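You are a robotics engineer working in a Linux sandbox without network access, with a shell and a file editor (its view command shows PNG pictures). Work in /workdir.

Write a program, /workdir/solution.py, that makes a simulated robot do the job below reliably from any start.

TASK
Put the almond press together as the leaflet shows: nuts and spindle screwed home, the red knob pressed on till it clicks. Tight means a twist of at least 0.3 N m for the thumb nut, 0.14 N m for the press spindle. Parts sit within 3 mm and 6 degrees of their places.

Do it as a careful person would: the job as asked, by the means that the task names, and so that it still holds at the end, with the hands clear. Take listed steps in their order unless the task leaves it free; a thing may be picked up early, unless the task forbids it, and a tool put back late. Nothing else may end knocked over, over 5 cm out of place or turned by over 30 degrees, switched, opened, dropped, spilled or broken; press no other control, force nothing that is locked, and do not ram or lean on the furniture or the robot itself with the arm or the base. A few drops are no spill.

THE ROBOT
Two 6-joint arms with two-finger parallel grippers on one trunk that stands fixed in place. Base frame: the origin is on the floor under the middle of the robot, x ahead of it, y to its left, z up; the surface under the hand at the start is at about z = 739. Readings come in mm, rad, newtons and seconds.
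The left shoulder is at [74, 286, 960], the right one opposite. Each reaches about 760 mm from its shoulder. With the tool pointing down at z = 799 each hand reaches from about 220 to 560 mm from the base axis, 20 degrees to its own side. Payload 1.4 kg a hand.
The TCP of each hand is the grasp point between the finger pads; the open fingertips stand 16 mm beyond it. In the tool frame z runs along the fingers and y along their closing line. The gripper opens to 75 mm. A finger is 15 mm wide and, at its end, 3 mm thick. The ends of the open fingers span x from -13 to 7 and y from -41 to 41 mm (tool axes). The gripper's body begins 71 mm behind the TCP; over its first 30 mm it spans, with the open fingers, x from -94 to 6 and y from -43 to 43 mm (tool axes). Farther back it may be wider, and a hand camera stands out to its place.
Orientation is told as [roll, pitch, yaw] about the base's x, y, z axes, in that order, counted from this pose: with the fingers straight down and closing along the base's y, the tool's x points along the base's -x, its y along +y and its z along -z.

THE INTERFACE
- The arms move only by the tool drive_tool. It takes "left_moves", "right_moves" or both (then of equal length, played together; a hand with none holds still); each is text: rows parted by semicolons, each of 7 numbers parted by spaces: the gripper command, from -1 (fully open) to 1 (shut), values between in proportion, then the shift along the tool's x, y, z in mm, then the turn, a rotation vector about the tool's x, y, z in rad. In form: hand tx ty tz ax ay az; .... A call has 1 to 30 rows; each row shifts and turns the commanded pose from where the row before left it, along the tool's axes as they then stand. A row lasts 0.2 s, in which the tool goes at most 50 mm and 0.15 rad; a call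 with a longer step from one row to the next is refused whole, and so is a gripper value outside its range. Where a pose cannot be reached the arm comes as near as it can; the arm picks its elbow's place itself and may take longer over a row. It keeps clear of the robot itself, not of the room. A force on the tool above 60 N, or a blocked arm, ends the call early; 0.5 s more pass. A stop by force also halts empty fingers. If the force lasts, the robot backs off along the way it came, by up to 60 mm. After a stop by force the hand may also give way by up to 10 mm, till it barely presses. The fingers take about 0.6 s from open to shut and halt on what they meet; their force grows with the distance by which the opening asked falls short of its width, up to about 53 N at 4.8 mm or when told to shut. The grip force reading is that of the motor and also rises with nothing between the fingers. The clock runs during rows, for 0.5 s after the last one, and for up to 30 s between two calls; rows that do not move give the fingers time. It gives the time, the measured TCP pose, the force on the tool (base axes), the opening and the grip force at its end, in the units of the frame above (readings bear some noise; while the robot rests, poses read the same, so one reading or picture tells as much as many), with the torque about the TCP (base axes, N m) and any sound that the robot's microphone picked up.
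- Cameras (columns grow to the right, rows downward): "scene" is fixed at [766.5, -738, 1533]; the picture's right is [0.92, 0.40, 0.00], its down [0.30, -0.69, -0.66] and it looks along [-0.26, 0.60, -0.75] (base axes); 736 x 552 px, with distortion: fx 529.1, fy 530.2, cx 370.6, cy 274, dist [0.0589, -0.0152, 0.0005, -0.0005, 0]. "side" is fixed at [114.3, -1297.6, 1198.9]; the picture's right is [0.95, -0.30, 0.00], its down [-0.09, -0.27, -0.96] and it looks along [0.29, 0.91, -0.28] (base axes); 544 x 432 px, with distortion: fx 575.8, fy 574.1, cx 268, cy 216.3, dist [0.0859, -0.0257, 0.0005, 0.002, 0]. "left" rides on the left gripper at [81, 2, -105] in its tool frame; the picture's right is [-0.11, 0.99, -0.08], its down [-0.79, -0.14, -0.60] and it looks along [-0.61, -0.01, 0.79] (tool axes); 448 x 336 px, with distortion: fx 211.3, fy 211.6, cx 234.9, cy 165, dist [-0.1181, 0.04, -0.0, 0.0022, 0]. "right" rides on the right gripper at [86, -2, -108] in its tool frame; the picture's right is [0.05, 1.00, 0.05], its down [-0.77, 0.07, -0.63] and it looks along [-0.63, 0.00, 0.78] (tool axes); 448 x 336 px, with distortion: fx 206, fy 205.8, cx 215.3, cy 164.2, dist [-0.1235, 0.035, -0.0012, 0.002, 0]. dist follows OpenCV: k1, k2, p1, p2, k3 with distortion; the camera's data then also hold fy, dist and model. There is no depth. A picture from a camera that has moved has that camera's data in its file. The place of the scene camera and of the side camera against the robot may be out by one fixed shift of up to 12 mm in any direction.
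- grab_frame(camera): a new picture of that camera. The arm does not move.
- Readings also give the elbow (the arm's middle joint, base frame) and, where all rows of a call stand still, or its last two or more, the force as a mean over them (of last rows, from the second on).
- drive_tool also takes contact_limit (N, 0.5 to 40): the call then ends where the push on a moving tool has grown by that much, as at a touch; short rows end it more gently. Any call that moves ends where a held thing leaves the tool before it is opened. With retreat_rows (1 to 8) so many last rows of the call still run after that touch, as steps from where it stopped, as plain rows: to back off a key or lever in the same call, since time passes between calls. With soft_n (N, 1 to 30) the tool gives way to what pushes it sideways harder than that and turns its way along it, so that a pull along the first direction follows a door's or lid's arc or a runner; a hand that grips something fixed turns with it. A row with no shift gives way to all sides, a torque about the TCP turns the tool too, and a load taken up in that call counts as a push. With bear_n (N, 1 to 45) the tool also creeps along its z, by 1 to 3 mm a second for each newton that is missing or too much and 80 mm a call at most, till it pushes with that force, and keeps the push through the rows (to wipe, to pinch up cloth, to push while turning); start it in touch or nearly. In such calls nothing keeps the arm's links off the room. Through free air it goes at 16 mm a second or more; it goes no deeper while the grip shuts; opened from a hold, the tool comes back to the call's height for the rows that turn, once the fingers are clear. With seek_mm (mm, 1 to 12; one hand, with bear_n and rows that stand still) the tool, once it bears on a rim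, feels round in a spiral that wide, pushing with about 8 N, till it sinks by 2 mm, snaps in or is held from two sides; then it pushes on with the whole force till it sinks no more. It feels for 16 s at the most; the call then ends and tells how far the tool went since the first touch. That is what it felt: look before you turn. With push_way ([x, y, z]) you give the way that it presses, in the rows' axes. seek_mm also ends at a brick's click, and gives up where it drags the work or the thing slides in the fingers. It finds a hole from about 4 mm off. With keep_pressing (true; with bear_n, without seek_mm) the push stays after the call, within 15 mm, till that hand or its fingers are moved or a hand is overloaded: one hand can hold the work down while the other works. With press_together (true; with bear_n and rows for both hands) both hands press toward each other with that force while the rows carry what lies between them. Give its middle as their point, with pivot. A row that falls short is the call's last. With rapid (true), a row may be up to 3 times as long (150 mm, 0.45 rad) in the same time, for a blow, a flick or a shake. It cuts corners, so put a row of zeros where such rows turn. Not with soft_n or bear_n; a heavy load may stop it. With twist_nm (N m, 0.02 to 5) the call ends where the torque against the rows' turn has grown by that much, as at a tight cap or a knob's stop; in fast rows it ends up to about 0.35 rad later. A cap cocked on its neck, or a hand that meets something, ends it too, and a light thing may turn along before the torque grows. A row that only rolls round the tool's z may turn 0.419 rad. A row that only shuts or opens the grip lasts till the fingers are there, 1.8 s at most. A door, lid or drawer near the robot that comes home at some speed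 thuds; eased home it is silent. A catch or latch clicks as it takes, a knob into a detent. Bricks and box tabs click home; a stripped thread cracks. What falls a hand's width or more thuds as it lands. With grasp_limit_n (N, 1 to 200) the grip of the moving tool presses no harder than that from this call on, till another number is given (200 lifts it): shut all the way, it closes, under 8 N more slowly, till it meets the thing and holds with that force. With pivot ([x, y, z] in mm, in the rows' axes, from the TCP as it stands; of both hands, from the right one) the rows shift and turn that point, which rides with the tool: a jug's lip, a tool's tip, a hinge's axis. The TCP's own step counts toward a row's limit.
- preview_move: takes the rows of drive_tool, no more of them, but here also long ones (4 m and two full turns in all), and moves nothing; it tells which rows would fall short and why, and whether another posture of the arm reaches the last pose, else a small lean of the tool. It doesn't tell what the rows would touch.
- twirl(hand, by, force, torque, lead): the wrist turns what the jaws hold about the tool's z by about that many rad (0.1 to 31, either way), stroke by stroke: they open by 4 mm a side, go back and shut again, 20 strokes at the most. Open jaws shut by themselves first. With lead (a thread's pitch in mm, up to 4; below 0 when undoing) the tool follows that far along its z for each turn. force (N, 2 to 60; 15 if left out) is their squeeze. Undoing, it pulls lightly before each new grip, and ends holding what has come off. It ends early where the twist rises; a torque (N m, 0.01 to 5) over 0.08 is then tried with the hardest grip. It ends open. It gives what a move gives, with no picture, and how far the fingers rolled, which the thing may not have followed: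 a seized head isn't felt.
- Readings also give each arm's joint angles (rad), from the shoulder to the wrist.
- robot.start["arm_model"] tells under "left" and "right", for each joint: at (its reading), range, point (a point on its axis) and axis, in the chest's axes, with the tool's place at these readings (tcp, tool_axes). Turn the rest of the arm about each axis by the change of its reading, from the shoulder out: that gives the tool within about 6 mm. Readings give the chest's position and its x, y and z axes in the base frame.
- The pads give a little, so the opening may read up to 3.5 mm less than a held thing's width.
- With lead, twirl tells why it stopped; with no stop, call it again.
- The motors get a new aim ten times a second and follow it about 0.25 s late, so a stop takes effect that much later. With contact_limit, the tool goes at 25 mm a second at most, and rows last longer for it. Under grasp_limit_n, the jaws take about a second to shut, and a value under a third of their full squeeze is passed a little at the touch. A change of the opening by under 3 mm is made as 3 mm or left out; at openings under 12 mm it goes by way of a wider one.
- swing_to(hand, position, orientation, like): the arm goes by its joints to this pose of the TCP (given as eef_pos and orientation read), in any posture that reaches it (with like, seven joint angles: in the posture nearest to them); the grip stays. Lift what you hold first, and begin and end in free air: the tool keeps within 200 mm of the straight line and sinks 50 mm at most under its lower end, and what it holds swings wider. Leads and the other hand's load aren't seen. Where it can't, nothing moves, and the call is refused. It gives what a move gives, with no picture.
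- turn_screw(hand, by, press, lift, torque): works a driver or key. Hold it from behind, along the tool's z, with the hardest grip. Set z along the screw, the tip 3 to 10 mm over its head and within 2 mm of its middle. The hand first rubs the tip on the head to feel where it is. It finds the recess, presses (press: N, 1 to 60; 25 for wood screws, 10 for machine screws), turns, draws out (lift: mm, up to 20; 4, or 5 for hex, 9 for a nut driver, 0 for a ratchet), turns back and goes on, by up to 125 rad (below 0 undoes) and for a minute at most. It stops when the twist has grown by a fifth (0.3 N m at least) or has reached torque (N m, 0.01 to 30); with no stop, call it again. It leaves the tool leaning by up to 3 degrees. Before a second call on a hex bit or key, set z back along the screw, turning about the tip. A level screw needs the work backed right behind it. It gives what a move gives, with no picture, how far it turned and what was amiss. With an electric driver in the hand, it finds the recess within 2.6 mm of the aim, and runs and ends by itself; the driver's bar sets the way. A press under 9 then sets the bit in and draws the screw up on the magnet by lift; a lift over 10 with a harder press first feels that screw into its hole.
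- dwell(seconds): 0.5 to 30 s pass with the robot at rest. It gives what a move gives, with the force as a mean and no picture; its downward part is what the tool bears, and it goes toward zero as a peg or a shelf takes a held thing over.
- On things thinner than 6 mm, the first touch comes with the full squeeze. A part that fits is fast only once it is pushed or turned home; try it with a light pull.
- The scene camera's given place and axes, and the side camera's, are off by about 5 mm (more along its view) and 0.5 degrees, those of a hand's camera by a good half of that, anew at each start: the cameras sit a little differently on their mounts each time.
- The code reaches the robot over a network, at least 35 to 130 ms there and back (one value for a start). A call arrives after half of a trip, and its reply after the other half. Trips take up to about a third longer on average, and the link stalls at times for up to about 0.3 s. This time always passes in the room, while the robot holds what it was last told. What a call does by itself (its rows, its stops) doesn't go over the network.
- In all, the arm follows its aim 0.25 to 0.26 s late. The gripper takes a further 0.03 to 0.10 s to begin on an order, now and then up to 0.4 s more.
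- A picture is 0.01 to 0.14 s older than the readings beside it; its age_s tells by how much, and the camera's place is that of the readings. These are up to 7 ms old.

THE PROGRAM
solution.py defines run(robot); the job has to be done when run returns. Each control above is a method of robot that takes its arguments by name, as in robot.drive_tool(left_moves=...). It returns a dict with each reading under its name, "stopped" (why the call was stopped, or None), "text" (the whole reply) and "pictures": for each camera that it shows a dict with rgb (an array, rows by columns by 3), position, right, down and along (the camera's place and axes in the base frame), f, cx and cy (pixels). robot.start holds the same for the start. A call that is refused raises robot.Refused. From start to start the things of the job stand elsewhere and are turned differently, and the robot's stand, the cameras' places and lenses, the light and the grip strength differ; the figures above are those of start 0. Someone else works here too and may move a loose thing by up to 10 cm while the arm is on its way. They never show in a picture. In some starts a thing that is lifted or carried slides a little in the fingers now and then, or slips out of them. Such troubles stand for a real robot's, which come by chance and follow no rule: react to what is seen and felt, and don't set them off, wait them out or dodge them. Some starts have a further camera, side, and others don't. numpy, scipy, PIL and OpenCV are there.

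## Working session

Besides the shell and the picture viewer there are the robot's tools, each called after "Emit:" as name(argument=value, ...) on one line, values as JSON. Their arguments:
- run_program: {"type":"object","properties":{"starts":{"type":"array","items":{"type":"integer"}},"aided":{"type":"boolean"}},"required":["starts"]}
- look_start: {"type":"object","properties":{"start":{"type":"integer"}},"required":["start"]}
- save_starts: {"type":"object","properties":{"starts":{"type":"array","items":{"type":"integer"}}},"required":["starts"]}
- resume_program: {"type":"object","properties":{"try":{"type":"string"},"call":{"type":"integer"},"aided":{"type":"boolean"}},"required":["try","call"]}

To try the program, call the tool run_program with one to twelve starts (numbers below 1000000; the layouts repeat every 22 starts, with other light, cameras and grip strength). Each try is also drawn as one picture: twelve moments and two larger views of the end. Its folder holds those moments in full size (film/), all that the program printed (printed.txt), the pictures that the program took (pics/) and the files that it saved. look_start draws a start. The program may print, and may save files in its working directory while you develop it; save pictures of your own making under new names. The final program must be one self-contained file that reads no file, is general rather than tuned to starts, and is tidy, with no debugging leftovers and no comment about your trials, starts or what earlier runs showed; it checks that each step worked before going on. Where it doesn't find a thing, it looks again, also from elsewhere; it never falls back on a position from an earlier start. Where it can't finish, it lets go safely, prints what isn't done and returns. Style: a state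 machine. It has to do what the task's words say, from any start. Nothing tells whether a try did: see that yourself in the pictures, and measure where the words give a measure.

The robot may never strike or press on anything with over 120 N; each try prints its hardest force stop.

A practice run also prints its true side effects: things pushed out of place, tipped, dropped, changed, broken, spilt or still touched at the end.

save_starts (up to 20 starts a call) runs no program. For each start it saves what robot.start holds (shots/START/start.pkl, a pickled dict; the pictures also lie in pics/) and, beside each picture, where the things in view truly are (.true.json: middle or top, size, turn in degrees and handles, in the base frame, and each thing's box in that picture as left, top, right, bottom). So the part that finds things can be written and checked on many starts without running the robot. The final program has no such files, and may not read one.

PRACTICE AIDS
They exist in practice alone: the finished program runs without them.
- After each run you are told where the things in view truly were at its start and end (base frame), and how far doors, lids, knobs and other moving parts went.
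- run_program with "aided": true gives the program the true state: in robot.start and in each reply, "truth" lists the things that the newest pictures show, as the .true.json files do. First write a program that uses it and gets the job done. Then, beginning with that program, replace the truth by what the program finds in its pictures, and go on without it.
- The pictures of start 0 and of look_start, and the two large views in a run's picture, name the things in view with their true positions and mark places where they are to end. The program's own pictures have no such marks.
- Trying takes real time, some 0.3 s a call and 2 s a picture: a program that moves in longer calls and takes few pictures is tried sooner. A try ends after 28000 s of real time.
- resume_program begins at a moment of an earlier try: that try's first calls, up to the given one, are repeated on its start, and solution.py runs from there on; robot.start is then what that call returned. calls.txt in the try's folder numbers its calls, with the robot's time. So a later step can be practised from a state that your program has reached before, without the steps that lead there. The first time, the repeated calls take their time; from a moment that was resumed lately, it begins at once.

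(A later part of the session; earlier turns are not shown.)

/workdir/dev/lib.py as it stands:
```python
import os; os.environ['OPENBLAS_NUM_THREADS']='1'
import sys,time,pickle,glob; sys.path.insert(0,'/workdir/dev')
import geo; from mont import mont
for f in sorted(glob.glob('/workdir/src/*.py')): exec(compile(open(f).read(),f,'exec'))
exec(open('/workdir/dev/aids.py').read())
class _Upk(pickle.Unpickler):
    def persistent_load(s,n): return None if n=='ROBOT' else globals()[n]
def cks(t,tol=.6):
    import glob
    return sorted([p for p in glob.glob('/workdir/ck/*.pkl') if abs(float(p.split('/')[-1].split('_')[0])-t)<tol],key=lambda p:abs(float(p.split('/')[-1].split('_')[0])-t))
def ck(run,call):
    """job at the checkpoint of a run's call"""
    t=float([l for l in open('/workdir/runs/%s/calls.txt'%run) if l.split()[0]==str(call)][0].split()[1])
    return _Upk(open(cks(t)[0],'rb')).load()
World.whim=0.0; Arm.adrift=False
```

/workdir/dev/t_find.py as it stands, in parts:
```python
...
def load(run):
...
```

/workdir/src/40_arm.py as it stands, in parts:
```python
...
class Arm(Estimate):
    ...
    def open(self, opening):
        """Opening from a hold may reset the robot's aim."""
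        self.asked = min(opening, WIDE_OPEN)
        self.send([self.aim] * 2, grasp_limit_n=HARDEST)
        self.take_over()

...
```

View /workdir/v/a.png

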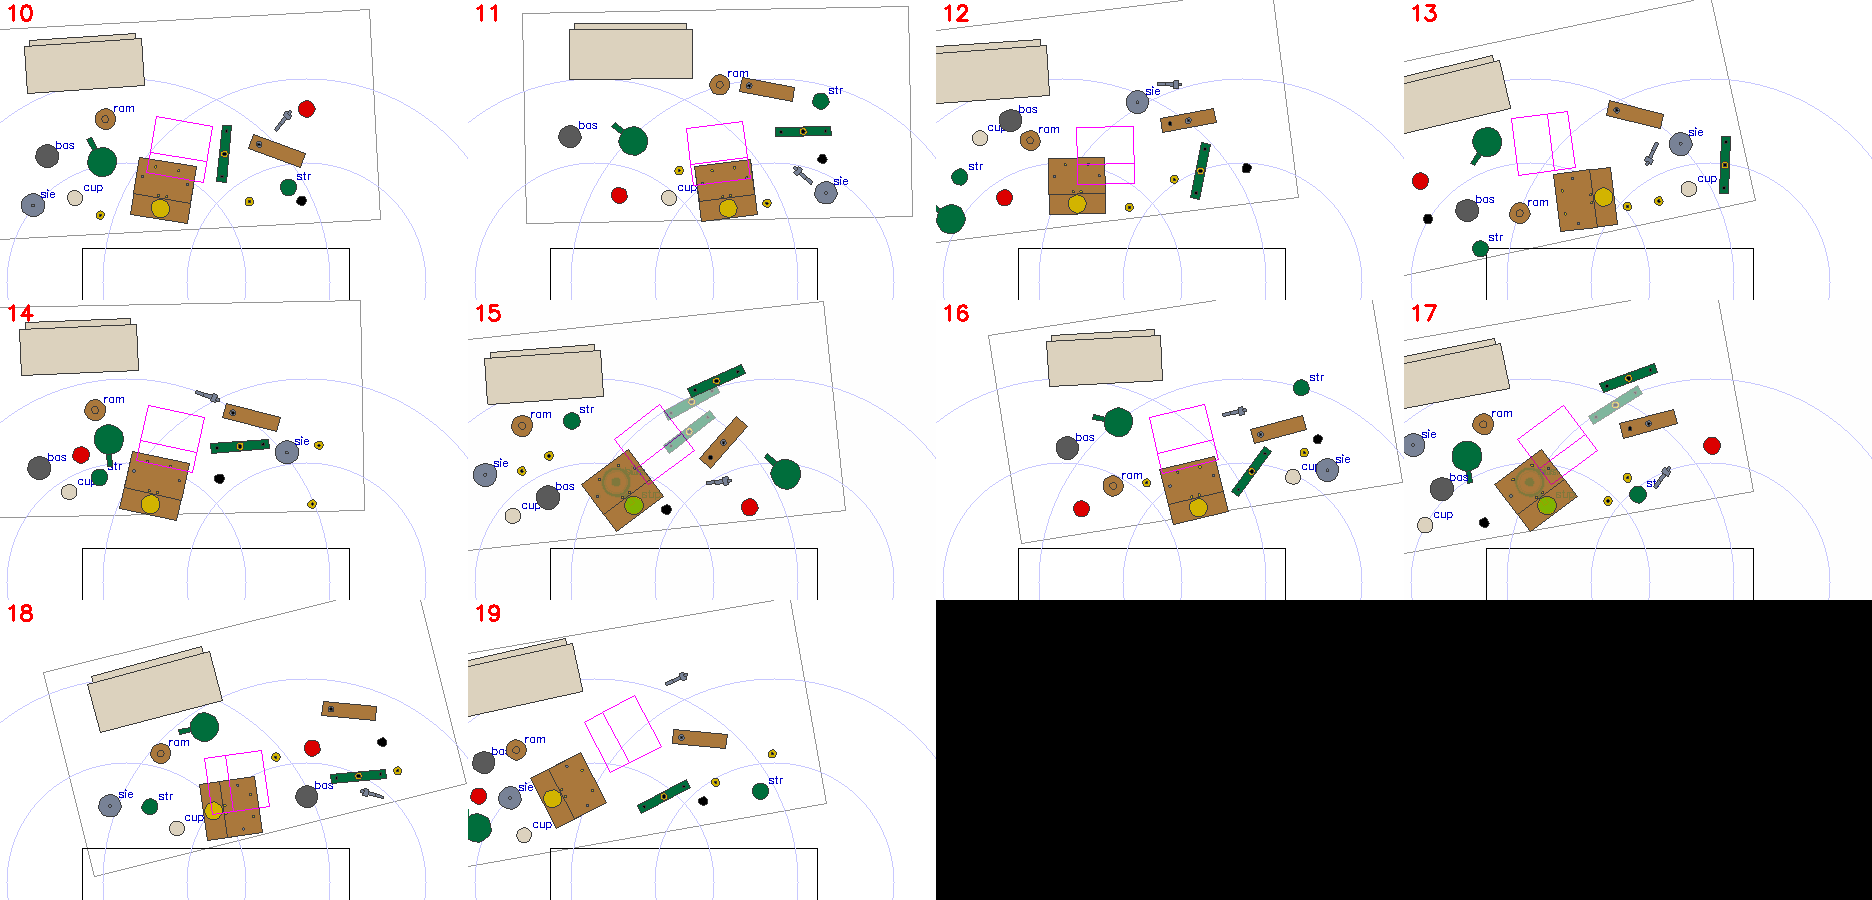

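```bash
cd /workdir && wc -l src/*.py && ls dev runs | head -150
```

```text
   101 src/00_head.py
   137 src/10_solids.py
    47 src/15_shapes.py
   188 src/20_picture.py
    98 src/30_belief.py
    58 src/35_kinematics.py
   279 src/40_arm.py
   210 src/50_world.py
   113 src/55_routes.py
   279 src/60_finding.py
   113 src/65_looking.py
   140 src/70_gripping.py
   210 src/75_handling.py
   148 src/80_arranging.py
    86 src/82_raking.py
   112 src/85_fastening.py
   184 src/90_job.py
  2503 total
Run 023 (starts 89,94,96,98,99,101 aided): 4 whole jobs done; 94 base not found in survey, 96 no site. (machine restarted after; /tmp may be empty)
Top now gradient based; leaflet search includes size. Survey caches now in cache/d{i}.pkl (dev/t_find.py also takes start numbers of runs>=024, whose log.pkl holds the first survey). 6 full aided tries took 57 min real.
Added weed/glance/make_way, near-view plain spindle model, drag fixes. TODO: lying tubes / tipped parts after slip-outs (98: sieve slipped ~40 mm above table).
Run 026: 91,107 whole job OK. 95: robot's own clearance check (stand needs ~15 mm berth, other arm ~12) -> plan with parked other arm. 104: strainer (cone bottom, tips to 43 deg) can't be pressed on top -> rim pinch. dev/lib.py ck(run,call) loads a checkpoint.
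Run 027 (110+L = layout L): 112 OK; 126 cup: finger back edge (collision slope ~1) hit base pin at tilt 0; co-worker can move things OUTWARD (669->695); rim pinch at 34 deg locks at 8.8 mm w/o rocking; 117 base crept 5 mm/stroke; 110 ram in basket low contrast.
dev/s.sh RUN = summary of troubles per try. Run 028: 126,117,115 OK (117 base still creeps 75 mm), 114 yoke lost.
dev:
__pycache__
aids.py
build.py
cal.pkl
cal_a.pkl
cal_b.pkl
dims.pkl
ed.py
fit0.py
fit1.py
fit2.py
fit3.py
fit4.py
geo.py
harness.py
hooks.py
l.sh
lib.py
m.py
mont.py
plot.py
s.sh
shapes_p.py
t_cache.py
t_cal.py
t_find.py
t_leaf.py
t_maps.py
t_plan.py
t_stats.py
t_top.py
t_top2.py
t_weed.py
t_zoom.py
x_e1.py
x_job.py
x_survey.py
xarm.py

runs:
002_start18
003_start0
004_start11
005_start13
005_start18
005_start26
005_start9
006_start0
006_start1
006_start2
006_start3
007_start44
007_start45
007_start46
007_start47
007_start48
007_start49
008_start66
008_start72
008_start73
008_start74
008_start75
008_start76
008_start77
008_start78
009_start79
009_start80
009_start81
009_start82
009_start83
009_start84
009_start85
010_start23
010_start28
011_start28
012_start28
013_start28
014_start28
015_start28
016_start28
017_start28
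018_start28
019_start28
020_start28
021_start28
023_start101
023_start89
023_start94
023_start96
023_start98
023_start99
024_start94
024_start96
025_start104
025_start107
025_start91
025_start95
026_start104
026_start107
026_start91
026_start95
027_start110
027_start112
027_start117
027_start126
028_start114
028_start115
028_start117
028_start126
```

```bash
cd /workdir && cat src/60_finding.py && cat dev/t_find.py
```

```text
# ---------------------------------------------------------------- finding things

CELL = 5.0
CELLS = np.stack(np.meshgrid(np.arange(80, 950, CELL), np.arange(-950, 850, CELL), indexing="ij"), -1)
TABLE_WIDTH, TABLE_DEPTH = 1300.0, 700.0
TONE_WEIGHTS = np.float32([1, 3, 2])
CORE = (abs(CELLS - [480, -50]) < [200, 480]).all(-1)

# For each kind, the boldest and largest first: the height and the half sides (or the radius) of the patch that it
# makes when seen from above, and the bearings to try it at.
ALL_ROUND = np.arange(24) * PI / 12
PATCHES = {
    "knob": (10, [27], [0]), "pan": (12, [46], ALL_ROUND), "yoke": (10, [94, 16], ALL_ROUND[:12]),
    "base": (30, [100, 100], ALL_ROUND), "leaflet": (0, [215, 70], np.radians(np.arange(-99, -80, 3))),
    "strainer": (18, [27], [0]), "holder": (20, [92, 28], ALL_ROUND[:12]), "tube": (0, [], [0]),
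    "ram": (12, [33], [0]), "nut": (10, [14], [0]), "cap": (8, [16], [0]), "sieve": (3, [38], [0]),
    "basket": (30, [42], [0]), "cup": (20, [28], [0]), "spindle": (10, [40, 13], ALL_ROUND)}
BOLD = ("knob", "pan", "yoke", "base", "strainer", "nut")
CRISPNESS = {"leaflet": -1, "base": -0.05, "cap": 0.2, "knob": 0.1, "pan": 0.1, "sieve": 0.12, "basket": 0.06}
SPINDLE_LYING = shift(z=10.7) @ pose(ry(math.radians(81.7))) @ shift(z=-40)
HOLDER_SEATS = [(x, 0, 4.8) for x in (-62.7, 0, 62.7)]


class View:
    """A picture with the readings that belong to it, for searching the table."""

    def __init__(self, world, camera):
        self.world, self.reply, self.picture = world, world.reply, world.picture(camera)
        self.settled = camera == "scene"
        self.fix()

    def fix(self):
        """Takes the camera's pose as now believed, and tells the picture's tones from the table's."""
        self.camera, self.robot = self.world.cameras[self.picture.camera].T, self.world.robot_bodies()
        tones = np.log(self.picture.rgb) @ OPPONENT.T
        self.busy = cv2.GaussianBlur(norm(self.picture.slopes(1.0)[..., ::3]), (0, 0), 1.5)
        pixels, shows = self.cells(0)
        core = shows & CORE
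        u, v = (pixels[core] if core.sum() > 100 else pixels[shows]).astype(int).T
        plain = self.busy[v, u] <= np.median(self.busy[v, u])
        self.tones = tones - np.median(tones[v[plain], u[plain]], axis=0)

    def screens(self):
        return self.robot + [thing.body() for thing in self.world.known()]

    def cells(self, height):
        """Where the cells of a level plane show in the picture, and which do so apart from all that is known."""
        picture = self.picture
        points = np.dstack([CELLS, np.full(CELLS.shape[:2], self.world.level + height)])
        pixels = np.ascontiguousarray(picture.project(apply(inv(self.camera), points)), np.float32)
        grid = np.stack(np.meshgrid(*(np.arange(2, n + 3, 5) for n in picture.size)), -1)
        ranges = cast(self.screens(), self.camera[:3, 3], picture.rays(grid) @ self.camera[:3, :3].T, -9.0)[0]
        u, v = (np.clip(pixels, 0, picture.size - 1) // 5).astype(int).transpose(2, 0, 1)
        return pixels, picture.within(pixels, 2) & (ranges > 1e5).reshape(grid.shape[:2])[v, u]

    def oddness(self):
        """For each pixel, how unlike the bare table it is (0 to 1)."""
        return np.minimum(np.maximum(self.busy / 0.25, norm(self.tones * TONE_WEIGHTS)), 1)

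    def likeness(self, stuff):
        """For each pixel, how much it looks like some stuff (0 to 1)."""
        tone = np.float32(TONES[stuff])
        if norm(tone) < 0.55:
            return self.oddness()
        share = self.tones @ tone / (tone @ tone)
        astray = norm(self.tones - share[..., None] * tone) / (0.25 + 0.5 * norm(self.tones))
        return np.clip(1.3 * share, 0, 1) * np.exp(-astray ** 2)


def overhead(views, height, measure):
    """A measure of the views' pixels, as a mean over the cells of a level plane, and which cells were seen."""
    total, count = np.zeros((2, *CELLS.shape[:2]), np.float32)
    for view in views:
        pixels, shows = view.cells(height)
        total += shows * cv2.remap(measure(view), pixels, None, cv2.INTER_LINEAR)
        count += shows
    return total / np.maximum(count, 1), count > 0


class Top:
    """The table's top, from the straight steps in tone that its near edge and its ends make."""

    def __init__(self, views):
        oddness, seen = overhead(views, 0, View.oddness)
        tones = (overhead(views, 0, lambda view: view.tones @ weights)[0] for weights in np.diag(TONE_WEIGHTS))
        blurred = [ndimage.gaussian_filter(cells, 1.5) for cells in (1.0 * seen, *tones)]
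        slopes = np.array(np.gradient(blurred[1:] / (blurred[0] + 1e-3), axis=(1, 2))) * ndimage.binary_erosion(seen)
        places = np.arange(-1100, 1100, CELL)

        def rises(across, chosen, slope_across, slope_along):
            edges = np.clip((slope_across - 2 * slope_along) / 0.03, 0, 1)
            edge, odd, count = (np.histogram(across[chosen], places, weights=cells[chosen])[0]
                                for cells in (edges, oddness, 1.0 * seen))
            outer, inner = (np.mean([np.roll(odd / np.maximum(count, 1), -k) for k in steps], axis=0)
                            for steps in (range(1, 4), range(-9, -2)))
            return edge * (0.25 + np.maximum(outer - 1.5 * inner, 0))

        fits = []
        for yaw in np.radians(np.arange(-30, 31)):
            u, v = np.moveaxis(CELLS @ rz(yaw)[:2, :2], -1, 0)
            slope_u, slope_v = norm(np.einsum("dcxy,de->exyc", slopes, rz(yaw)[:2, :2]))
            near_rises = rises(-u, abs(v - v[CORE].mean()) < 550, slope_u, slope_v) * (abs(places[1:] + 220) < 120)
            near = -places[near_rises.argmax()]
            left, right = (rises(s * v, abs(u - near - 250) < 230, slope_v, slope_u) for s in (1, -1))
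            widths = places[1:, None] + places[1:]
            ends = (left[:, None] + right) * (abs(widths - TABLE_WIDTH) < 0.05 * TABLE_WIDTH)
            i, j = np.unravel_index(ends.argmax(), ends.shape)
            fits.append((near_rises.max() + ends.max(), yaw, near, places[i], -places[j]))
        _, self.yaw, self.near, self.left, self.right = max(fits)

    def walls(self):
        """What may stand beyond the table's ends and its back."""
        back, high = self.near + TABLE_DEPTH, (0, 2000)
        spans = (((0, back), (self.left, self.left + 200)), ((self.near, back), (self.right - 250, self.right - 50)),
                 ((back, back + 200), (self.right, self.left)))
        return [Body([box(TABLE, *span, high, False)], pose(rz(self.yaw))) for span in spans]

    def inside(self, points):
        """How far points lie within the top's edges."""
        u, v = np.moveaxis(np.asarray(points)[..., :2] @ rz(self.yaw)[:2, :2], -1, 0)
        return np.min([u - self.near, self.near + TABLE_DEPTH - u, self.left - v, v - self.right], axis=0)


def likely_poses(world, views, kind):
    """Poses on the table at which a patch of this kind's colour and size stands out most."""
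    height, halves, yaws = PATCHES[kind]
    like, seen = overhead(views, height, lambda view: view.likeness(SHAPES[kind][0].stuff))
    n = round(norm(halves) / CELL) + 6
    around = CELL * np.stack(np.mgrid[-n:n + 1, -n:n + 1], -1)
    resting = {"spindle": SPINDLE_LYING, "leaflet": shift(y=-halves[-1])}.get(kind, np.eye(4))
    on_top = world.top.inside(CELLS) > -25
    if kind == "leaflet":
        on_top, yaws = (world.top.inside(CELLS) > 100) & (world.top.inside(CELLS - [450, 0]) > 0), yaws + world.top.yaw
    for yaw in yaws:
        local = around @ rz(yaw)[:2, :2]
        beyond = norm(around) - halves if len(halves) == 1 else (abs(local) - halves).max(-1)
        inner, outer = np.float32(beyond <= 1), np.float32((beyond > 1) & (beyond < 27))
        if kind == "leaflet":
            outer *= local[..., 1] < -20
        like_in, like_out, seen_in, seen_out = (cv2.filter2D(np.float32(cells), -1, kernel / kernel.sum())
                                                for cells in (like, seen) for kernel in (inner, outer))
        merit = on_top * (like_in / (seen_in + 0.3) - (like_out + 0.02) / (seen_out + 0.05))
        for _ in range(8 if len(yaws) == 1 else 3 if kind == "spindle" else 1):
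            spot = CELLS[np.unravel_index(merit.argmax(), merit.shape)]
            yield merit.max(), pose(rz(yaw), [*spot, world.level]) @ resting
            merit[norm(CELLS - spot) < 35] = 0


class Guess:
    """A pose at which a thing might be, and how well the views bear it out."""

    def __init__(self, thing, T, views, patch=0.0, size=None):
        self.thing, self.T, self.views, self.patch, self.merit = thing, T, views, patch, 0.0
        self.size = size or thing.scale.value[0]

    def outlines(self):
        body = Body(self.thing.body(self.T).solids, self.T, self.size)
        near = [view for view in self.views if view.picture.within(
            view.picture.project(apply(inv(view.camera), body.middle)), -0.5 * body.extent)]
        outlines = {view: Outline(view.picture, view.camera, body, view.known) for view in near}
        return {view: outline for view, outline in outlines.items() if outline.border.sum() >= 6}

    def best_views(self, count):
        outlines = self.outlines()
        return sorted(outlines, key=lambda view: -outlines[view].border.sum() * outlines[view].shown ** 2)[:count]

    def improve(self, views, across, turn, growth, rng):
        """Takes the pose and size nearby that fit some views best."""
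        self.views, self.merit = views, 0.0
        outlines = list(self.outlines().values())
        if outlines:
            sigmas = np.array([across, across, 0, 0, 0, turn, growth])
            modes = np.diag(sigmas)[:, sigmas > 0]
            motions = [np.dstack([outline.motion(self.T[:3, 3]), outline.growth(self.T[:3, 3])]) @ modes for outline in outlines]
            drawn = best_draw(outlines, motions, rng)
            self.T, self.size = nudge(self.T, modes[:6] @ drawn), self.size * (1 + modes[6] @ drawn)
            weights = np.array([outline.shown ** 2 for outline in outlines])
            merits = [outline.merit(motion @ drawn) for outline, motion in zip(outlines, motions)]
            self.edge = weights @ merits / (weights.sum() + 0.2)
            self.merit = self.edge + 0.3 * self.patch
        return self


def find(world, thing, views, least):
    """Looks for a thing all over the table, and notes where it is if a guess has at `least` this merit."""
    rng, holder = world.rng, world.the("holder")
    turn, growth = 0.06 * (len(PATCHES[thing.kind][2]) > 1), 0.04 * (thing.kind == "leaflet")
    if thing.kind == "tube":
        likely, doubt = [(0.5, holder.point(*seat)) for seat in HOLDER_SEATS if holder.found], 2
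    else:
        likely, doubt = list(likely_poses(world, views, thing.kind)), 16 if turn else 7
    likely = [(patch, T) for patch, T in likely if patch > 0.03 and not overlaps(world, thing, T, -8)]
    likely = [(patch, T) for patch, T in likely if patch > 0.3 * max(patch for patch, _ in likely)]
    if not turn and thing.kind != "tube":
        likely += [(patch, pose(p=16 * heading(k * PI / 2)) @ T) for patch, T in likely[:2] for k in range(4)]
    for view in views:
        view.known = view.screens()
    guesses, chosen = [], {}
    for patch, T in likely:
        cell = tuple(thing.body(T).middle[:2] // 60)
        if cell not in chosen:
            chosen[cell] = Guess(thing, T, views).best_views(6)
        guesses.append((Guess(thing, T, views, patch).improve(chosen[cell][:2], doubt, 1.5 * turn, growth, rng), chosen[cell]))
    guesses = [pair for pair in guesses if not overlaps(world, thing, pair[0].T)]
    guesses = [guess.improve(shown, 2 + 100 * growth, turn / 3, growth / 2, rng)
               for guess, shown in sorted(guesses, key=lambda pair: -pair[0].merit)[:5]]
    best = max(guesses, key=lambda guess: guess.merit, default=None)
    for step in (30, 14) if best and thing.kind == "leaflet" else ():  # its pictures' frames look like its edges
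        guesses = [Guess(thing, best.T @ shift(k * step), views, best.patch, size).improve(best.views, 7, 0.02, 0.015, rng)
                   for k in range(-6, 7) for size in (0.95, 1, 1.055)]
        best = max(best, *guesses, key=lambda guess: guess.merit)
    thing.guesses = guesses
    if best and best.merit >= least + CRISPNESS.get(thing.kind, 0):
        thing.put(world.table, best.T, flat(60, turn))
        thing.found, thing.scale.value = True, np.array([best.size])
    return thing.found


def overlaps(world, thing, T, room=-2.0):
    body = thing.body(T)
    points = body.middle[None] if thing.kind in ("tube", "leaflet") else np.vstack([body.middle, body.skin()])
    return any(other.distance(points).min() < room or norm(other.middle - body.middle) < 25
               for other in (other.body() for other in world.known()))


def calibrate(world, views):
    """Fits the known things to the views, which tells how the cameras and the arms truly stand.

    Returns each thing's qualities of fit.
    """
    now, record = world.reply, collections.defaultdict(list)
    if any(view.settled for view in views if view.picture.camera != "scene"):
        world.belief.fade()  # the same pictures must not count twice
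    for view in views:
        world.read(view.reply)
        arm = world.arms.get(view.picture.camera)
        if arm:
            world.fit(view.picture, [Finger(arm, s) for s in (-1, 1)])
        before = world.belief.save()
        qualities = world.anchor(view.picture, roam=0 if view.settled else np.inf)
        weights = [3 if thing.kind == "base" else 1 for thing in qualities]
        if np.dot(weights, [quality - 0.5 for quality in qualities.values()]) < 0.6:
            world.belief.restore(before)
        else:
            view.settled = True
            for thing, quality in qualities.items():
                record[thing].append(quality)
    for view in views:
        world.read(view.reply)
        view.fix()
    world.read(now)
    return record


def weed(world, views):
    """Forgets the loose things that the views do not bear out."""
    for thing, qualities in calibrate(world, views).items():
        if thing.parent is world.table and np.mean(qualities) < 0.36:
            thing.found = False


def missing(world, kinds=tuple(PATCHES)):
    return [thing for kind in kinds for thing in world.all(kind) if not thing.found]


def make_out(world, views):
    """Finds the bold things in the fixed camera's views, sets the other views by them, and finds the rest."""
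    def richness(view):
        shown = sum(Outline(view.picture, view.camera, thing.body(), view.robot).shown for thing in world.known())
        return shown + 100 * (view.picture.camera == "scene")

    for cameras, kinds, least in (("scene", BOLD, 0.42), ("scene left right", PATCHES, 0.36),
                                  ("scene left right", PATCHES, 0.26)):
        if missing(world, kinds):
            world.top = Top([view for view in views if view.picture.camera != "side"])
            world.walls = world.top.walls()
            for thing in missing(world, kinds):
                find(world, thing, [view for view in views if view.picture.camera in cameras], least)
            weed(world, sorted(views, key=richness, reverse=True))
exec(open('/workdir/dev/lib.py').read())
RUNS=['008_start66']+[f'007_start{i}' for i in range(45,50)]+[f'008_start{i}' for i in range(72,79)]+[f'009_start{i}' for i in range(79,86)]
RUNS=dict(enumerate(RUNS)); RUNS.update({int(p.split('start')[1][:-8]):p.split('/')[-2] for p in sorted(glob.glob('/workdir/runs/*/log.pkl')) if p.split('/')[-2]>='024'})
class Fake:
    Refused=ValueError
    def grab_frame(s,camera): return s.next
def load(run):
    L=pickle.load(open(f'/workdir/runs/{run}/log.pkl','rb')); R=Fake(); R.start=L[0][2]; w=World(R); V=[]; TH=list(geo.truth(int(run.split('start')[1])%22))
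    for n,k,r in L[1:]:
        if any(t['name']=='press spindle' for t in r.get('truth',[])): TH=[t for t in TH if t['name']!='press spindle']
        TH+=[t for t in r.get('truth',[]) if t['name'] not in [x['name'] for x in TH]]
        if n=='grab_frame':
            if 'pictures' not in r: break
            R.next=r; V.append(View(w,k['camera']))
        else: w.read(r)
    return w,V,TH
_find=find
OUT=[]
def yawerr(t,T):
    if t.kind!='spindle': return 0
    return abs(wrap(bearing(T[:3,2])-np.radians([x for x in TH if x['name']=='press spindle'][0]['yaw'])))
def find(w,t,views,least):
    r=_find(w,t,views,least); G=sorted(t.guesses,key=lambda g:-g.merit); del t.guesses
    OUT.append((t.kind,least,len(views),r,[(norm(terr(t,TH,g.T)[:2]),getattr(g,'edge',0),g.patch,yawerr(t,g.T)) for g in G])); return r
if __name__=='__main__':
  for i in map(int,sys.argv[1:]):
    OUT=[]; t0=time.time(); w,V,TH=load(RUNS[i]); make_out(w,V)
    b=[t for t in TH if t['name']=='press base'][0]
    E=np.array([terr(t,TH) for t in w.known() if t.kind!='leaflet'] or [[0,0,0]])
    print(i,f'{time.time()-t0:.0f}s ds {w.size-sum(b["size"])/584:.3f} z {w.level-b["foot_top_z"][0]:.1f} err',np.nanmedian(E,0)[:2].round(),np.nanstd(E,0)[:2].round(1),'leaf',terr(w.the('leaflet'),TH)[:2].round(),'%.2f %.2f'%(w.the('leaflet').scale.value[0],max([g[1] for o in OUT if o[0]=='leaflet' for g in o[4]]+[0])),'missing',[t.kind for t in w.things if not t.found],'wrong',[t.kind for t in w.known() if norm(terr(t,TH))>30+40*(t.kind=='leaflet')],'top %.0f %.0f %.0f'%(np.degrees(w.top.yaw),w.top.near,w.top.left),flush=True)
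    w.robot=None
    for v in V: v.picture.slope_cache={}
    pickle.dump((w,V if i>30 else [],TH),open(f'/workdir/cache/d{i}.pkl','wb')); pickle.dump(OUT,open(f'/workdir/cache/o{i}.pkl','wb'))
```

```bash
cd /workdir && cat src/65_looking.py src/90_job.py
```

```text
# ---------------------------------------------------------------- looking

# Where the left hand stands to see its side of the table: TCP, bearing and tilt. The right hand mirrors it.
TOUR = [((290, 280, 1015), 0.0, 0.05), ((300, 245, 1020), 1.2, 0.1), ((400, 270, 1050), 0.45, 0.4),
        ((390, 190, 1050), -0.35, 0.45), ((270, 150, 1015), -1.1, 0.05)]


def tour(arm, stray=0.0):
    """Views from the hand all over its side of the table, from places that stray by so many rad."""
    world, mirror, views = arm.world, np.sign(SHOULDER[arm.side][1]), []
    for place, toward, tilt in TOUR:
        q = inverse(arm.side, pose(hand_axes(mirror * toward, tilt), np.multiply(place, [1, mirror, 1])))
        q = np.minimum(q + stray * world.rng.uniform(-1, 1, 6) * [0.5, 0, 0, 0.5, 0, 1], JOINT_HIGH + arm.value[OFFSET] - 0.02)
        if Space(arm).clearance(q[None])[0] > 15:
            travel(arm, q)
            views.append(View(world, arm.side))
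    if arm.side == "right":
        travel(arm, tucked(1.15))
        views.append(View(world, "scene"))
    tuck(arm, 0)
    return views


def survey(world, stray=0.0):
    for arm in world.arms.values():
        tuck(arm, 0)
    views = [View(world, camera) for camera in world.fixed]
    for arm in world.arms.values():
        views += tour(arm, stray)
    make_out(world, views)


def vantage(arm, point, things=(), nearest=190.0, unlike=None):
    """Joint angles from which the hand's camera sees a point and some things well, or None.

    `unlike` is the place of another camera whose view this one is to cross.
    """
    world, count = arm.world, 1500
    draw = functools.partial(world.rng.uniform, size=count)
    toward = bearing(point - SHOULDER[arm.side]) + draw(-1.3, 1.3)
    slant, distance = draw(0.35, 1.3), draw(nearest, nearest + 330)
    sights = hand_axes(toward, slant)[:, :, 2]
    R = hand_axes(toward + draw(-0.45, 0.45), slant - draw(0.2, 0.5))
    q = arm.solve(pose(R, point - distance[:, None] * sights - R @ arm.camera.value[:3, 3]))
    merit = 200 / distance * np.exp(-0.15 * q[:, 4] ** 2 - 0.08 * q[:, 5] ** 2)
    if unlike is not None:
        merit *= 0.3 + abs(np.sin(toward - bearing(point - unlike)))
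    order = np.argsort(-np.nan_to_num(merit))
    order = order[roomy(arm, q[order])][:400]
    order = order[Space(arm).clearance(q[order], WIDE_OPEN) > 35][:40:4] if len(order) else order
    if not len(order):
        return None
    screens = [STAND, *(thing.body() for thing in world.known()), *world.other(arm).bodies()]

    def shown(i):
        camera = arm.tool_at(q[i]) @ arm.camera.value
        return np.prod([0.1 + Sighting(thing, arm.lens, camera, screens).outline.shown for thing in things])

    return q[max(order, key=lambda i: merit[i] * shown(i))]


def look_at(arm, point, things=(), **wishes):
    """Brings the hand's camera to bear on a point. False if it cannot."""
    q = vantage(arm, point, things, **wishes)
    path = None if q is None else route(arm, q)
    if path is not None:
        arm.asked = WIDE_OPEN
        arm.follow(path, settle=3)
    return path is not None


def measure(world, cameras, things):
    """Fits things in a new picture of each camera. Gives each thing's best quality."""
    best = dict.fromkeys(things, 0.0)
    for camera in cameras:
        for thing, quality in world.fit(world.picture(camera), things).items():
            best[thing] = max(best[thing], quality)
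    return best


def still_there(world, camera, thing):
    """Measures a thing on the table anew, among its neighbours. False if it is not about where it was."""
    picture, turns = world.picture(camera), len(PATCHES[thing.kind][2]) > 1
    world.anchor(picture, but=[thing])
    quality = world.track(picture, thing, [flat(across, 0.015 * across * turns, 0.3) for across in (1.5, 7)])
    return quality is None or quality >= 0.45


def search(world, thing):
    """Looks for a thing that is not where it was: first about that place, then all over the table."""
    last, thing.found = np.array([*thing.at[:2], world.level]), False
    thing.put(world.table, thing.T, np.zeros(6))
    for arm in world.arms.values():
        make_way(arm)
    views = [View(world, "scene")]
    arm = min(world.arms.values(), key=lambda arm: arm.reach(last))
    for _ in range(2):
        if look_at(arm, last, nearest=400, unlike=views[-1].camera[:3, 3]):
            views.append(View(world, arm.side))
    weed(world, views)
    for lost in missing(world):
        find(world, lost, views, 0.3)
    weed(world, views)
    if missing(world):
        survey(world, stray=0.3)


def glance(world):
    """Looks for any loose thing that the fixed camera no longer shows where it was."""
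    qualities = world.anchor(world.picture("scene"))
    doubtful = [thing for thing, quality in qualities.items() if quality < 0.28 and thing.parent is world.table]
    if doubtful:
        search(world, doubtful[0])
# ---------------------------------------------------------------- the job

# The leaflet's steps: the part, what it goes on, its place there, and how deep it goes in or over.
STEPS = [
    ("cup", "base", (0, RING_Y, SHELF_Z + 1.3), 3), ("strainer", "cup", (0, 0, 21.5), 14),
    ("pan", "base", (0, AXIS_Y, BLOCK_Z + 1.2), 7), ("sieve", "pan", (0, 0, 4.5), 12), ("basket", "pan", (0, 0, 8), 8),
    ("ram", "basket", (0, 0, 0.5), 57), ("cap", "ram", (0, 0, 57), 8),
    *[("tube", "base", (x, AXIS_Y, BLOCK_Z + 1), 127.5) for x in (-ROD_X, ROD_X)], ("yoke", "base", (0, AXIS_Y, 172.7), 26.3),
    *[("nut", "base", (x, AXIS_Y, 193), 6) for x in (-ROD_X, ROD_X)],
    ("spindle", "yoke", (0, 0, -10.3), 30), ("knob", "spindle", (0, 0, 70.3), 9.3)]
PATIENCE = 70  # states that may pass without a step being ticked off


class Job:
    """The state machine. Each state is a method that does its step, checks it and returns the next state."""

    def __init__(self, robot):
        self.world = world = World(robot)
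        self.seats = [Seat(world, *step) for step in STEPS]
        self.state, self.patience = self.look_round, PATIENCE
        self.site = self.thing = self.plan = self.stopover = self.trouble = None
        self.cameras, self.failures = [], 0

    def step(self):
        self.patience -= 1
        try:
            self.state = self.state() if self.patience > 0 else self.stand_back()
        except (Trouble, ValueError) as trouble:
            self.state, self.trouble = self.recover, trouble

    def part(self):
        """The part for the leaflet's next step."""
        return next(thing for thing in self.world.all(self.seats[0].kind) if thing.seat in (None, self.seats[0]))

    def look_round(self):
        world = self.world
        for arm in world.arms.values():
            arm.take_over()
        for stray in (0.0, 0.3, 0.3):
            survey(world, stray)
            if world.known() == world.things:
                break
        for thing in (world.the("base"), self.part()):
            if not thing.found:
                self.trouble = f"the {thing.kind} is not to be seen"
                return self.stand_back
        return self.make_room

    def make_room(self):
        """Clears the base's way to where the hands can work on it."""
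        world, base = self.world, self.world.the("base")
        if not (base.found and self.part().found):
            return self.look_round
        self.site, in_way = choose_site(world)
        for self.thing in in_way:
            relay = plan_relay(world, Grips(world, self.thing), self.site)
            if relay:
                self.plan, self.stopover = relay
                return self.take
        if in_way:
            raise Trouble("the base's way cannot be cleared")
        return self.draw_base if norm(self.site[:3, 3] - base.at) > 0 else self.choose

    def draw_base(self):
        self.thing = self.world.the("base")
        drag(self.world, self.site)
        return self.make_room

    def choose(self):
        """Decides how the next part gets to its seat: at once, by a stopover, or after something has been shifted."""
        world, seat, self.thing = self.world, self.seats[0], self.part()
        ways = Grips(world, self.thing)
        self.plan, self.stopover = ways.plan(ways.fitting(seat)), None
        if self.plan:
            return self.take
        relay = plan_relay(world, ways, self.site, seat)
        neighbour = None if ways.plan() else hindrance(world, self.thing)
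        if neighbour:
            relay = plan_relay(world, Grips(world, neighbour), self.site)
        if not relay:
            self.plan = best_pull(world, ways)
            return self.pull
        self.thing, (self.plan, self.stopover) = neighbour or self.thing, relay
        return self.take

    def pull(self):
        draw_in(self.world, self.thing, self.plan)
        return self.make_room

    def take(self):
        make_way(self.plan.arm)
        self.failures = 0
        if not pick(self.plan, self.thing):
            return self.make_room
        return self.fit if self.stopover is None else self.put_aside

    def put_aside(self):
        arm = self.plan.arm
        set_down(arm, spare_places(arm) if self.failures else self.stopover @ grips(self.thing)[1])
        return self.make_room

    def fit(self):
        base = self.world.the("base")
        if not still_there(self.world, "scene", base):
            search(self.world, base)
        fitting = Fitting(self.plan.arm, self.seats[0])
        fitting.approach()
        fitting.enter()
        fitting.lower()
        fitting.release()
        self.cameras = fitting.cameras
        return self.check

    def check(self):
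        """Sees whether the part sits right. One that is ajar is taken up again."""
        thing, cameras, self.cameras = self.thing, self.cameras, []
        if not inspect(self.world, thing, cameras):
            thing.seat = None
            return self.locate
        if not thing.seat.holds(thing):
            return self.make_room
        return self.screw if thing.kind in THREADED else self.press if thing.kind == "knob" else self.tick_off

    def screw(self):
        screwing = Screwing(self.world, self.thing)
        thread, strokes = screwing.thread, screwing.thread.travel / screwing.advance
        screwing.come()
        for count in range(int(1.5 * strokes) + 4):
            if screwing.left() > (0.3 if count < strokes - 1 else 1.5) and count < 1.5 * strokes:
                screwing.stroke()
            elif screwing.tighten() > thread.tight + 0.06 and screwing.left() < 2.5:
                withdraw(screwing.arm, 35)
                return self.tick_off
        raise Trouble(f"the {self.thing.kind} does not get tight")

    def press(self):
        if not press_on(self.world, self.thing):
            raise Trouble("the knob has not clicked")
        return self.tick_off

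    def tick_off(self):
        self.seats.pop(0)
        self.world.heard, self.world.whim, self.patience, self.thing = "", 0.0, PATIENCE, None
        return self.glance_round if self.seats else self.stand_back

    def glance_round(self):
        glance(self.world)
        return self.make_room

    def recover(self):
        """Gets the hands into free air. A part that is still held gets a second try, and then a new grip."""
        self.failures += 1
        self.world.whim += 0.7
        for arm in self.world.arms.values():
            back_off(arm)
        if any(arm.held for arm in self.world.arms.values()):
            return self.fit if self.stopover is None and self.failures < 2 else self.put_aside
        return self.make_room if not self.thing else self.check if self.thing.seat else self.locate

    def locate(self):
        """Finds a thing that may have got anywhere, its own seat included."""
        thing, seat = self.thing, self.seats[0]
        if thing is self.part() and thing.parent is self.world.table and norm((thing.at - seat.pose()[:3, 3])[:2]) < 15:
            seat.take(thing)
            return self.check
        search(self.world, thing)
        return self.make_room

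    def stand_back(self):
        for arm in self.world.arms.values():
            with contextlib.suppress(Trouble):
                if arm.held:
                    set_down(arm, spare_places(arm))
            with contextlib.suppress(Trouble):
                back_off(arm)
                make_way(self.world.other(arm))
        if self.seats:
            print(f"Not fitted: {', '.join(seat.kind for seat in self.seats)}. Last trouble: {self.trouble}.")


def run(robot):
    job = Job(robot)
    while job.state:
        job.step()
```

```bash
cd /workdir && cat dev/lib.py && timeout 550 python3 dev/t_find.py 114 && python3 -c "
import pickle
for o in pickle.load(open('cache/o114.pkl','rb')): print(o[:4],[tuple(round(float(x),2) for x in g) for g in o[4][:4]])"
```

```text
import os; os.environ['OPENBLAS_NUM_THREADS']='1'
import sys,time,pickle,glob; sys.path.insert(0,'/workdir/dev')
import geo; from mont import mont
for f in sorted(glob.glob('/workdir/src/*.py')): exec(compile(open(f).read(),f,'exec'))
exec(open('/workdir/dev/aids.py').read())
class _Upk(pickle.Unpickler):
    def persistent_load(s,n): return None if n=='ROBOT' else globals()[n]
def cks(t,tol=.6):
    import glob
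    return sorted([p for p in glob.glob('/workdir/ck/*.pkl') if abs(float(p.split('/')[-1].split('_')[0])-t)<tol],key=lambda p:abs(float(p.split('/')[-1].split('_')[0])-t))
def ck(run,call):
    """job at the checkpoint of a run's call"""
    t=float([l for l in open('/workdir/runs/%s/calls.txt'%run) if l.split()[0]==str(call)][0].split()[1])
    return _Upk(open(cks(t)[0],'rb')).load()
World.whim=0.0; Arm.adrift=False
114 18s ds -0.006 z 3.0 err [-7. -2.] [ 1.  26.5] leaf [nan nan] 0.94 0.57 missing ['yoke'] wrong ['nut'] top 6 190 710
('knob', 0.42, 2, True) [(11.83, 0.7, 0.62, 0.0), (11.98, 0.7, 0.62, 0.0), (12.15, 0.7, 0.62, 0.0), (12.15, 0.7, 0.62, 0.0)]
('pan', 0.42, 2, True) [(7.37, 0.64, 0.28, 0.0), (7.23, 0.63, 0.28, 0.0), (5.67, 0.6, 0.28, 0.0), (18.17, 0.46, 0.28, 0.0)]
('yoke', 0.42, 2, False) [(95.45, 0.12, 0.19, 0.0), (95.24, 0.09, 0.27, 0.0), (94.7, 0.08, 0.23, 0.0), (98.42, 0.05, 0.13, 0.0)]
('base', 0.42, 2, True) [(7.91, 0.34, 0.43, 0.0), (7.8, 0.34, 0.38, 0.0), (5.59, 0.32, 0.34, 0.0), (13.05, 0.02, 0.43, 0.0)]
('strainer', 0.42, 2, True) [(11.1, 0.48, 0.3, 0.0), (13.0, 0.48, 0.3, 0.0), (11.61, 0.48, 0.3, 0.0), (12.01, 0.48, 0.3, 0.0)]
('nut', 0.42, 2, True) [(9.91, 0.39, 0.52, 0.0), (9.95, 0.38, 0.52, 0.0), (9.37, 0.38, 0.52, 0.0), (9.12, 0.38, 0.52, 0.0)]
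('nut', 0.42, 2, True) [(110.6, 0.42, 0.31, 0.0), (110.32, 0.42, 0.31, 0.0), (109.72, 0.42, 0.31, 0.0), (109.71, 0.42, 0.31, 0.0)]
('yoke', 0.36, 12, False) [(113.89, 0.02, 0.14, 0.0), (425.88, -0.01, 0.07, 0.0), (95.27, -0.09, 0.17, 0.0), (36.04, -0.13, 0.1, 0.0)]
('leaflet', 0.36, 12, True) [(nan, 0.57, 0.3, 0.0), (nan, 0.57, 0.3, 0.0), (nan, 0.56, 0.3, 0.0), (nan, 0.56, 0.3, 0.0)]
('holder', 0.36, 12, True) [(6.74, 0.45, 0.42, 0.0), (9.26, 0.42, 0.31, 0.0), (8.64, 0.43, 0.24, 0.0), (755.2, 0.01, 0.21, 0.0)]
('tube', 0.36, 12, True) [(8.07, 0.39, 0.5, 0.0), (7.44, 0.37, 0.5, 0.0), (64.86, -0.11, 0.5, 0.0)]
('tube', 0.36, 12, True) [(7.2, 0.36, 0.5, 0.0), (64.55, -0.11, 0.5, 0.0)]
('ram', 0.36, 12, True) [(6.67, 0.55, 0.42, 0.0), (5.69, 0.55, 0.42, 0.0), (6.91, 0.55, 0.42, 0.0), (5.7, 0.54, 0.42, 0.0)]
('cap', 0.36, 12, True) [(8.47, 0.68, 0.56, 0.0), (8.07, 0.68, 0.56, 0.0), (7.46, 0.68, 0.56, 0.0), (8.36, 0.66, 0.56, 0.0)]
('sieve', 0.36, 12, True) [(9.05, 0.62, 0.27, 0.0), (280.52, 0.29, 0.21, 0.0), (514.48, 0.22, 0.34, 0.0), (446.42, 0.13, 0.35, 0.0)]
('basket', 0.36, 12, True) [(6.64, 0.51, 0.19, 0.0), (140.59, 0.21, 0.21, 0.0), (660.44, 0.1, 0.27, 0.0), (489.91, 0.11, 0.14, 0.0)]
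('cup', 0.36, 12, True) [(7.22, 0.44, 0.17, 0.0), (642.16, 0.16, 0.34, 0.0), (655.39, 0.15, 0.32, 0.0), (658.76, 0.15, 0.32, 0.0)]
('spindle', 0.36, 12, True) [(7.23, 0.45, 0.36, 2.18), (6.79, 0.45, 0.31, 2.17), (9.56, 0.43, 0.36, 2.15), (8.6, 0.4, 0.25, 2.24)]
('yoke', 0.26, 12, False) [(108.1, 0.12, 0.17, 0.0), (103.59, 0.02, 0.14, 0.0), (467.47, 0.02, 0.07, 0.0), (34.87, -0.12, 0.1, 0.0)]
```

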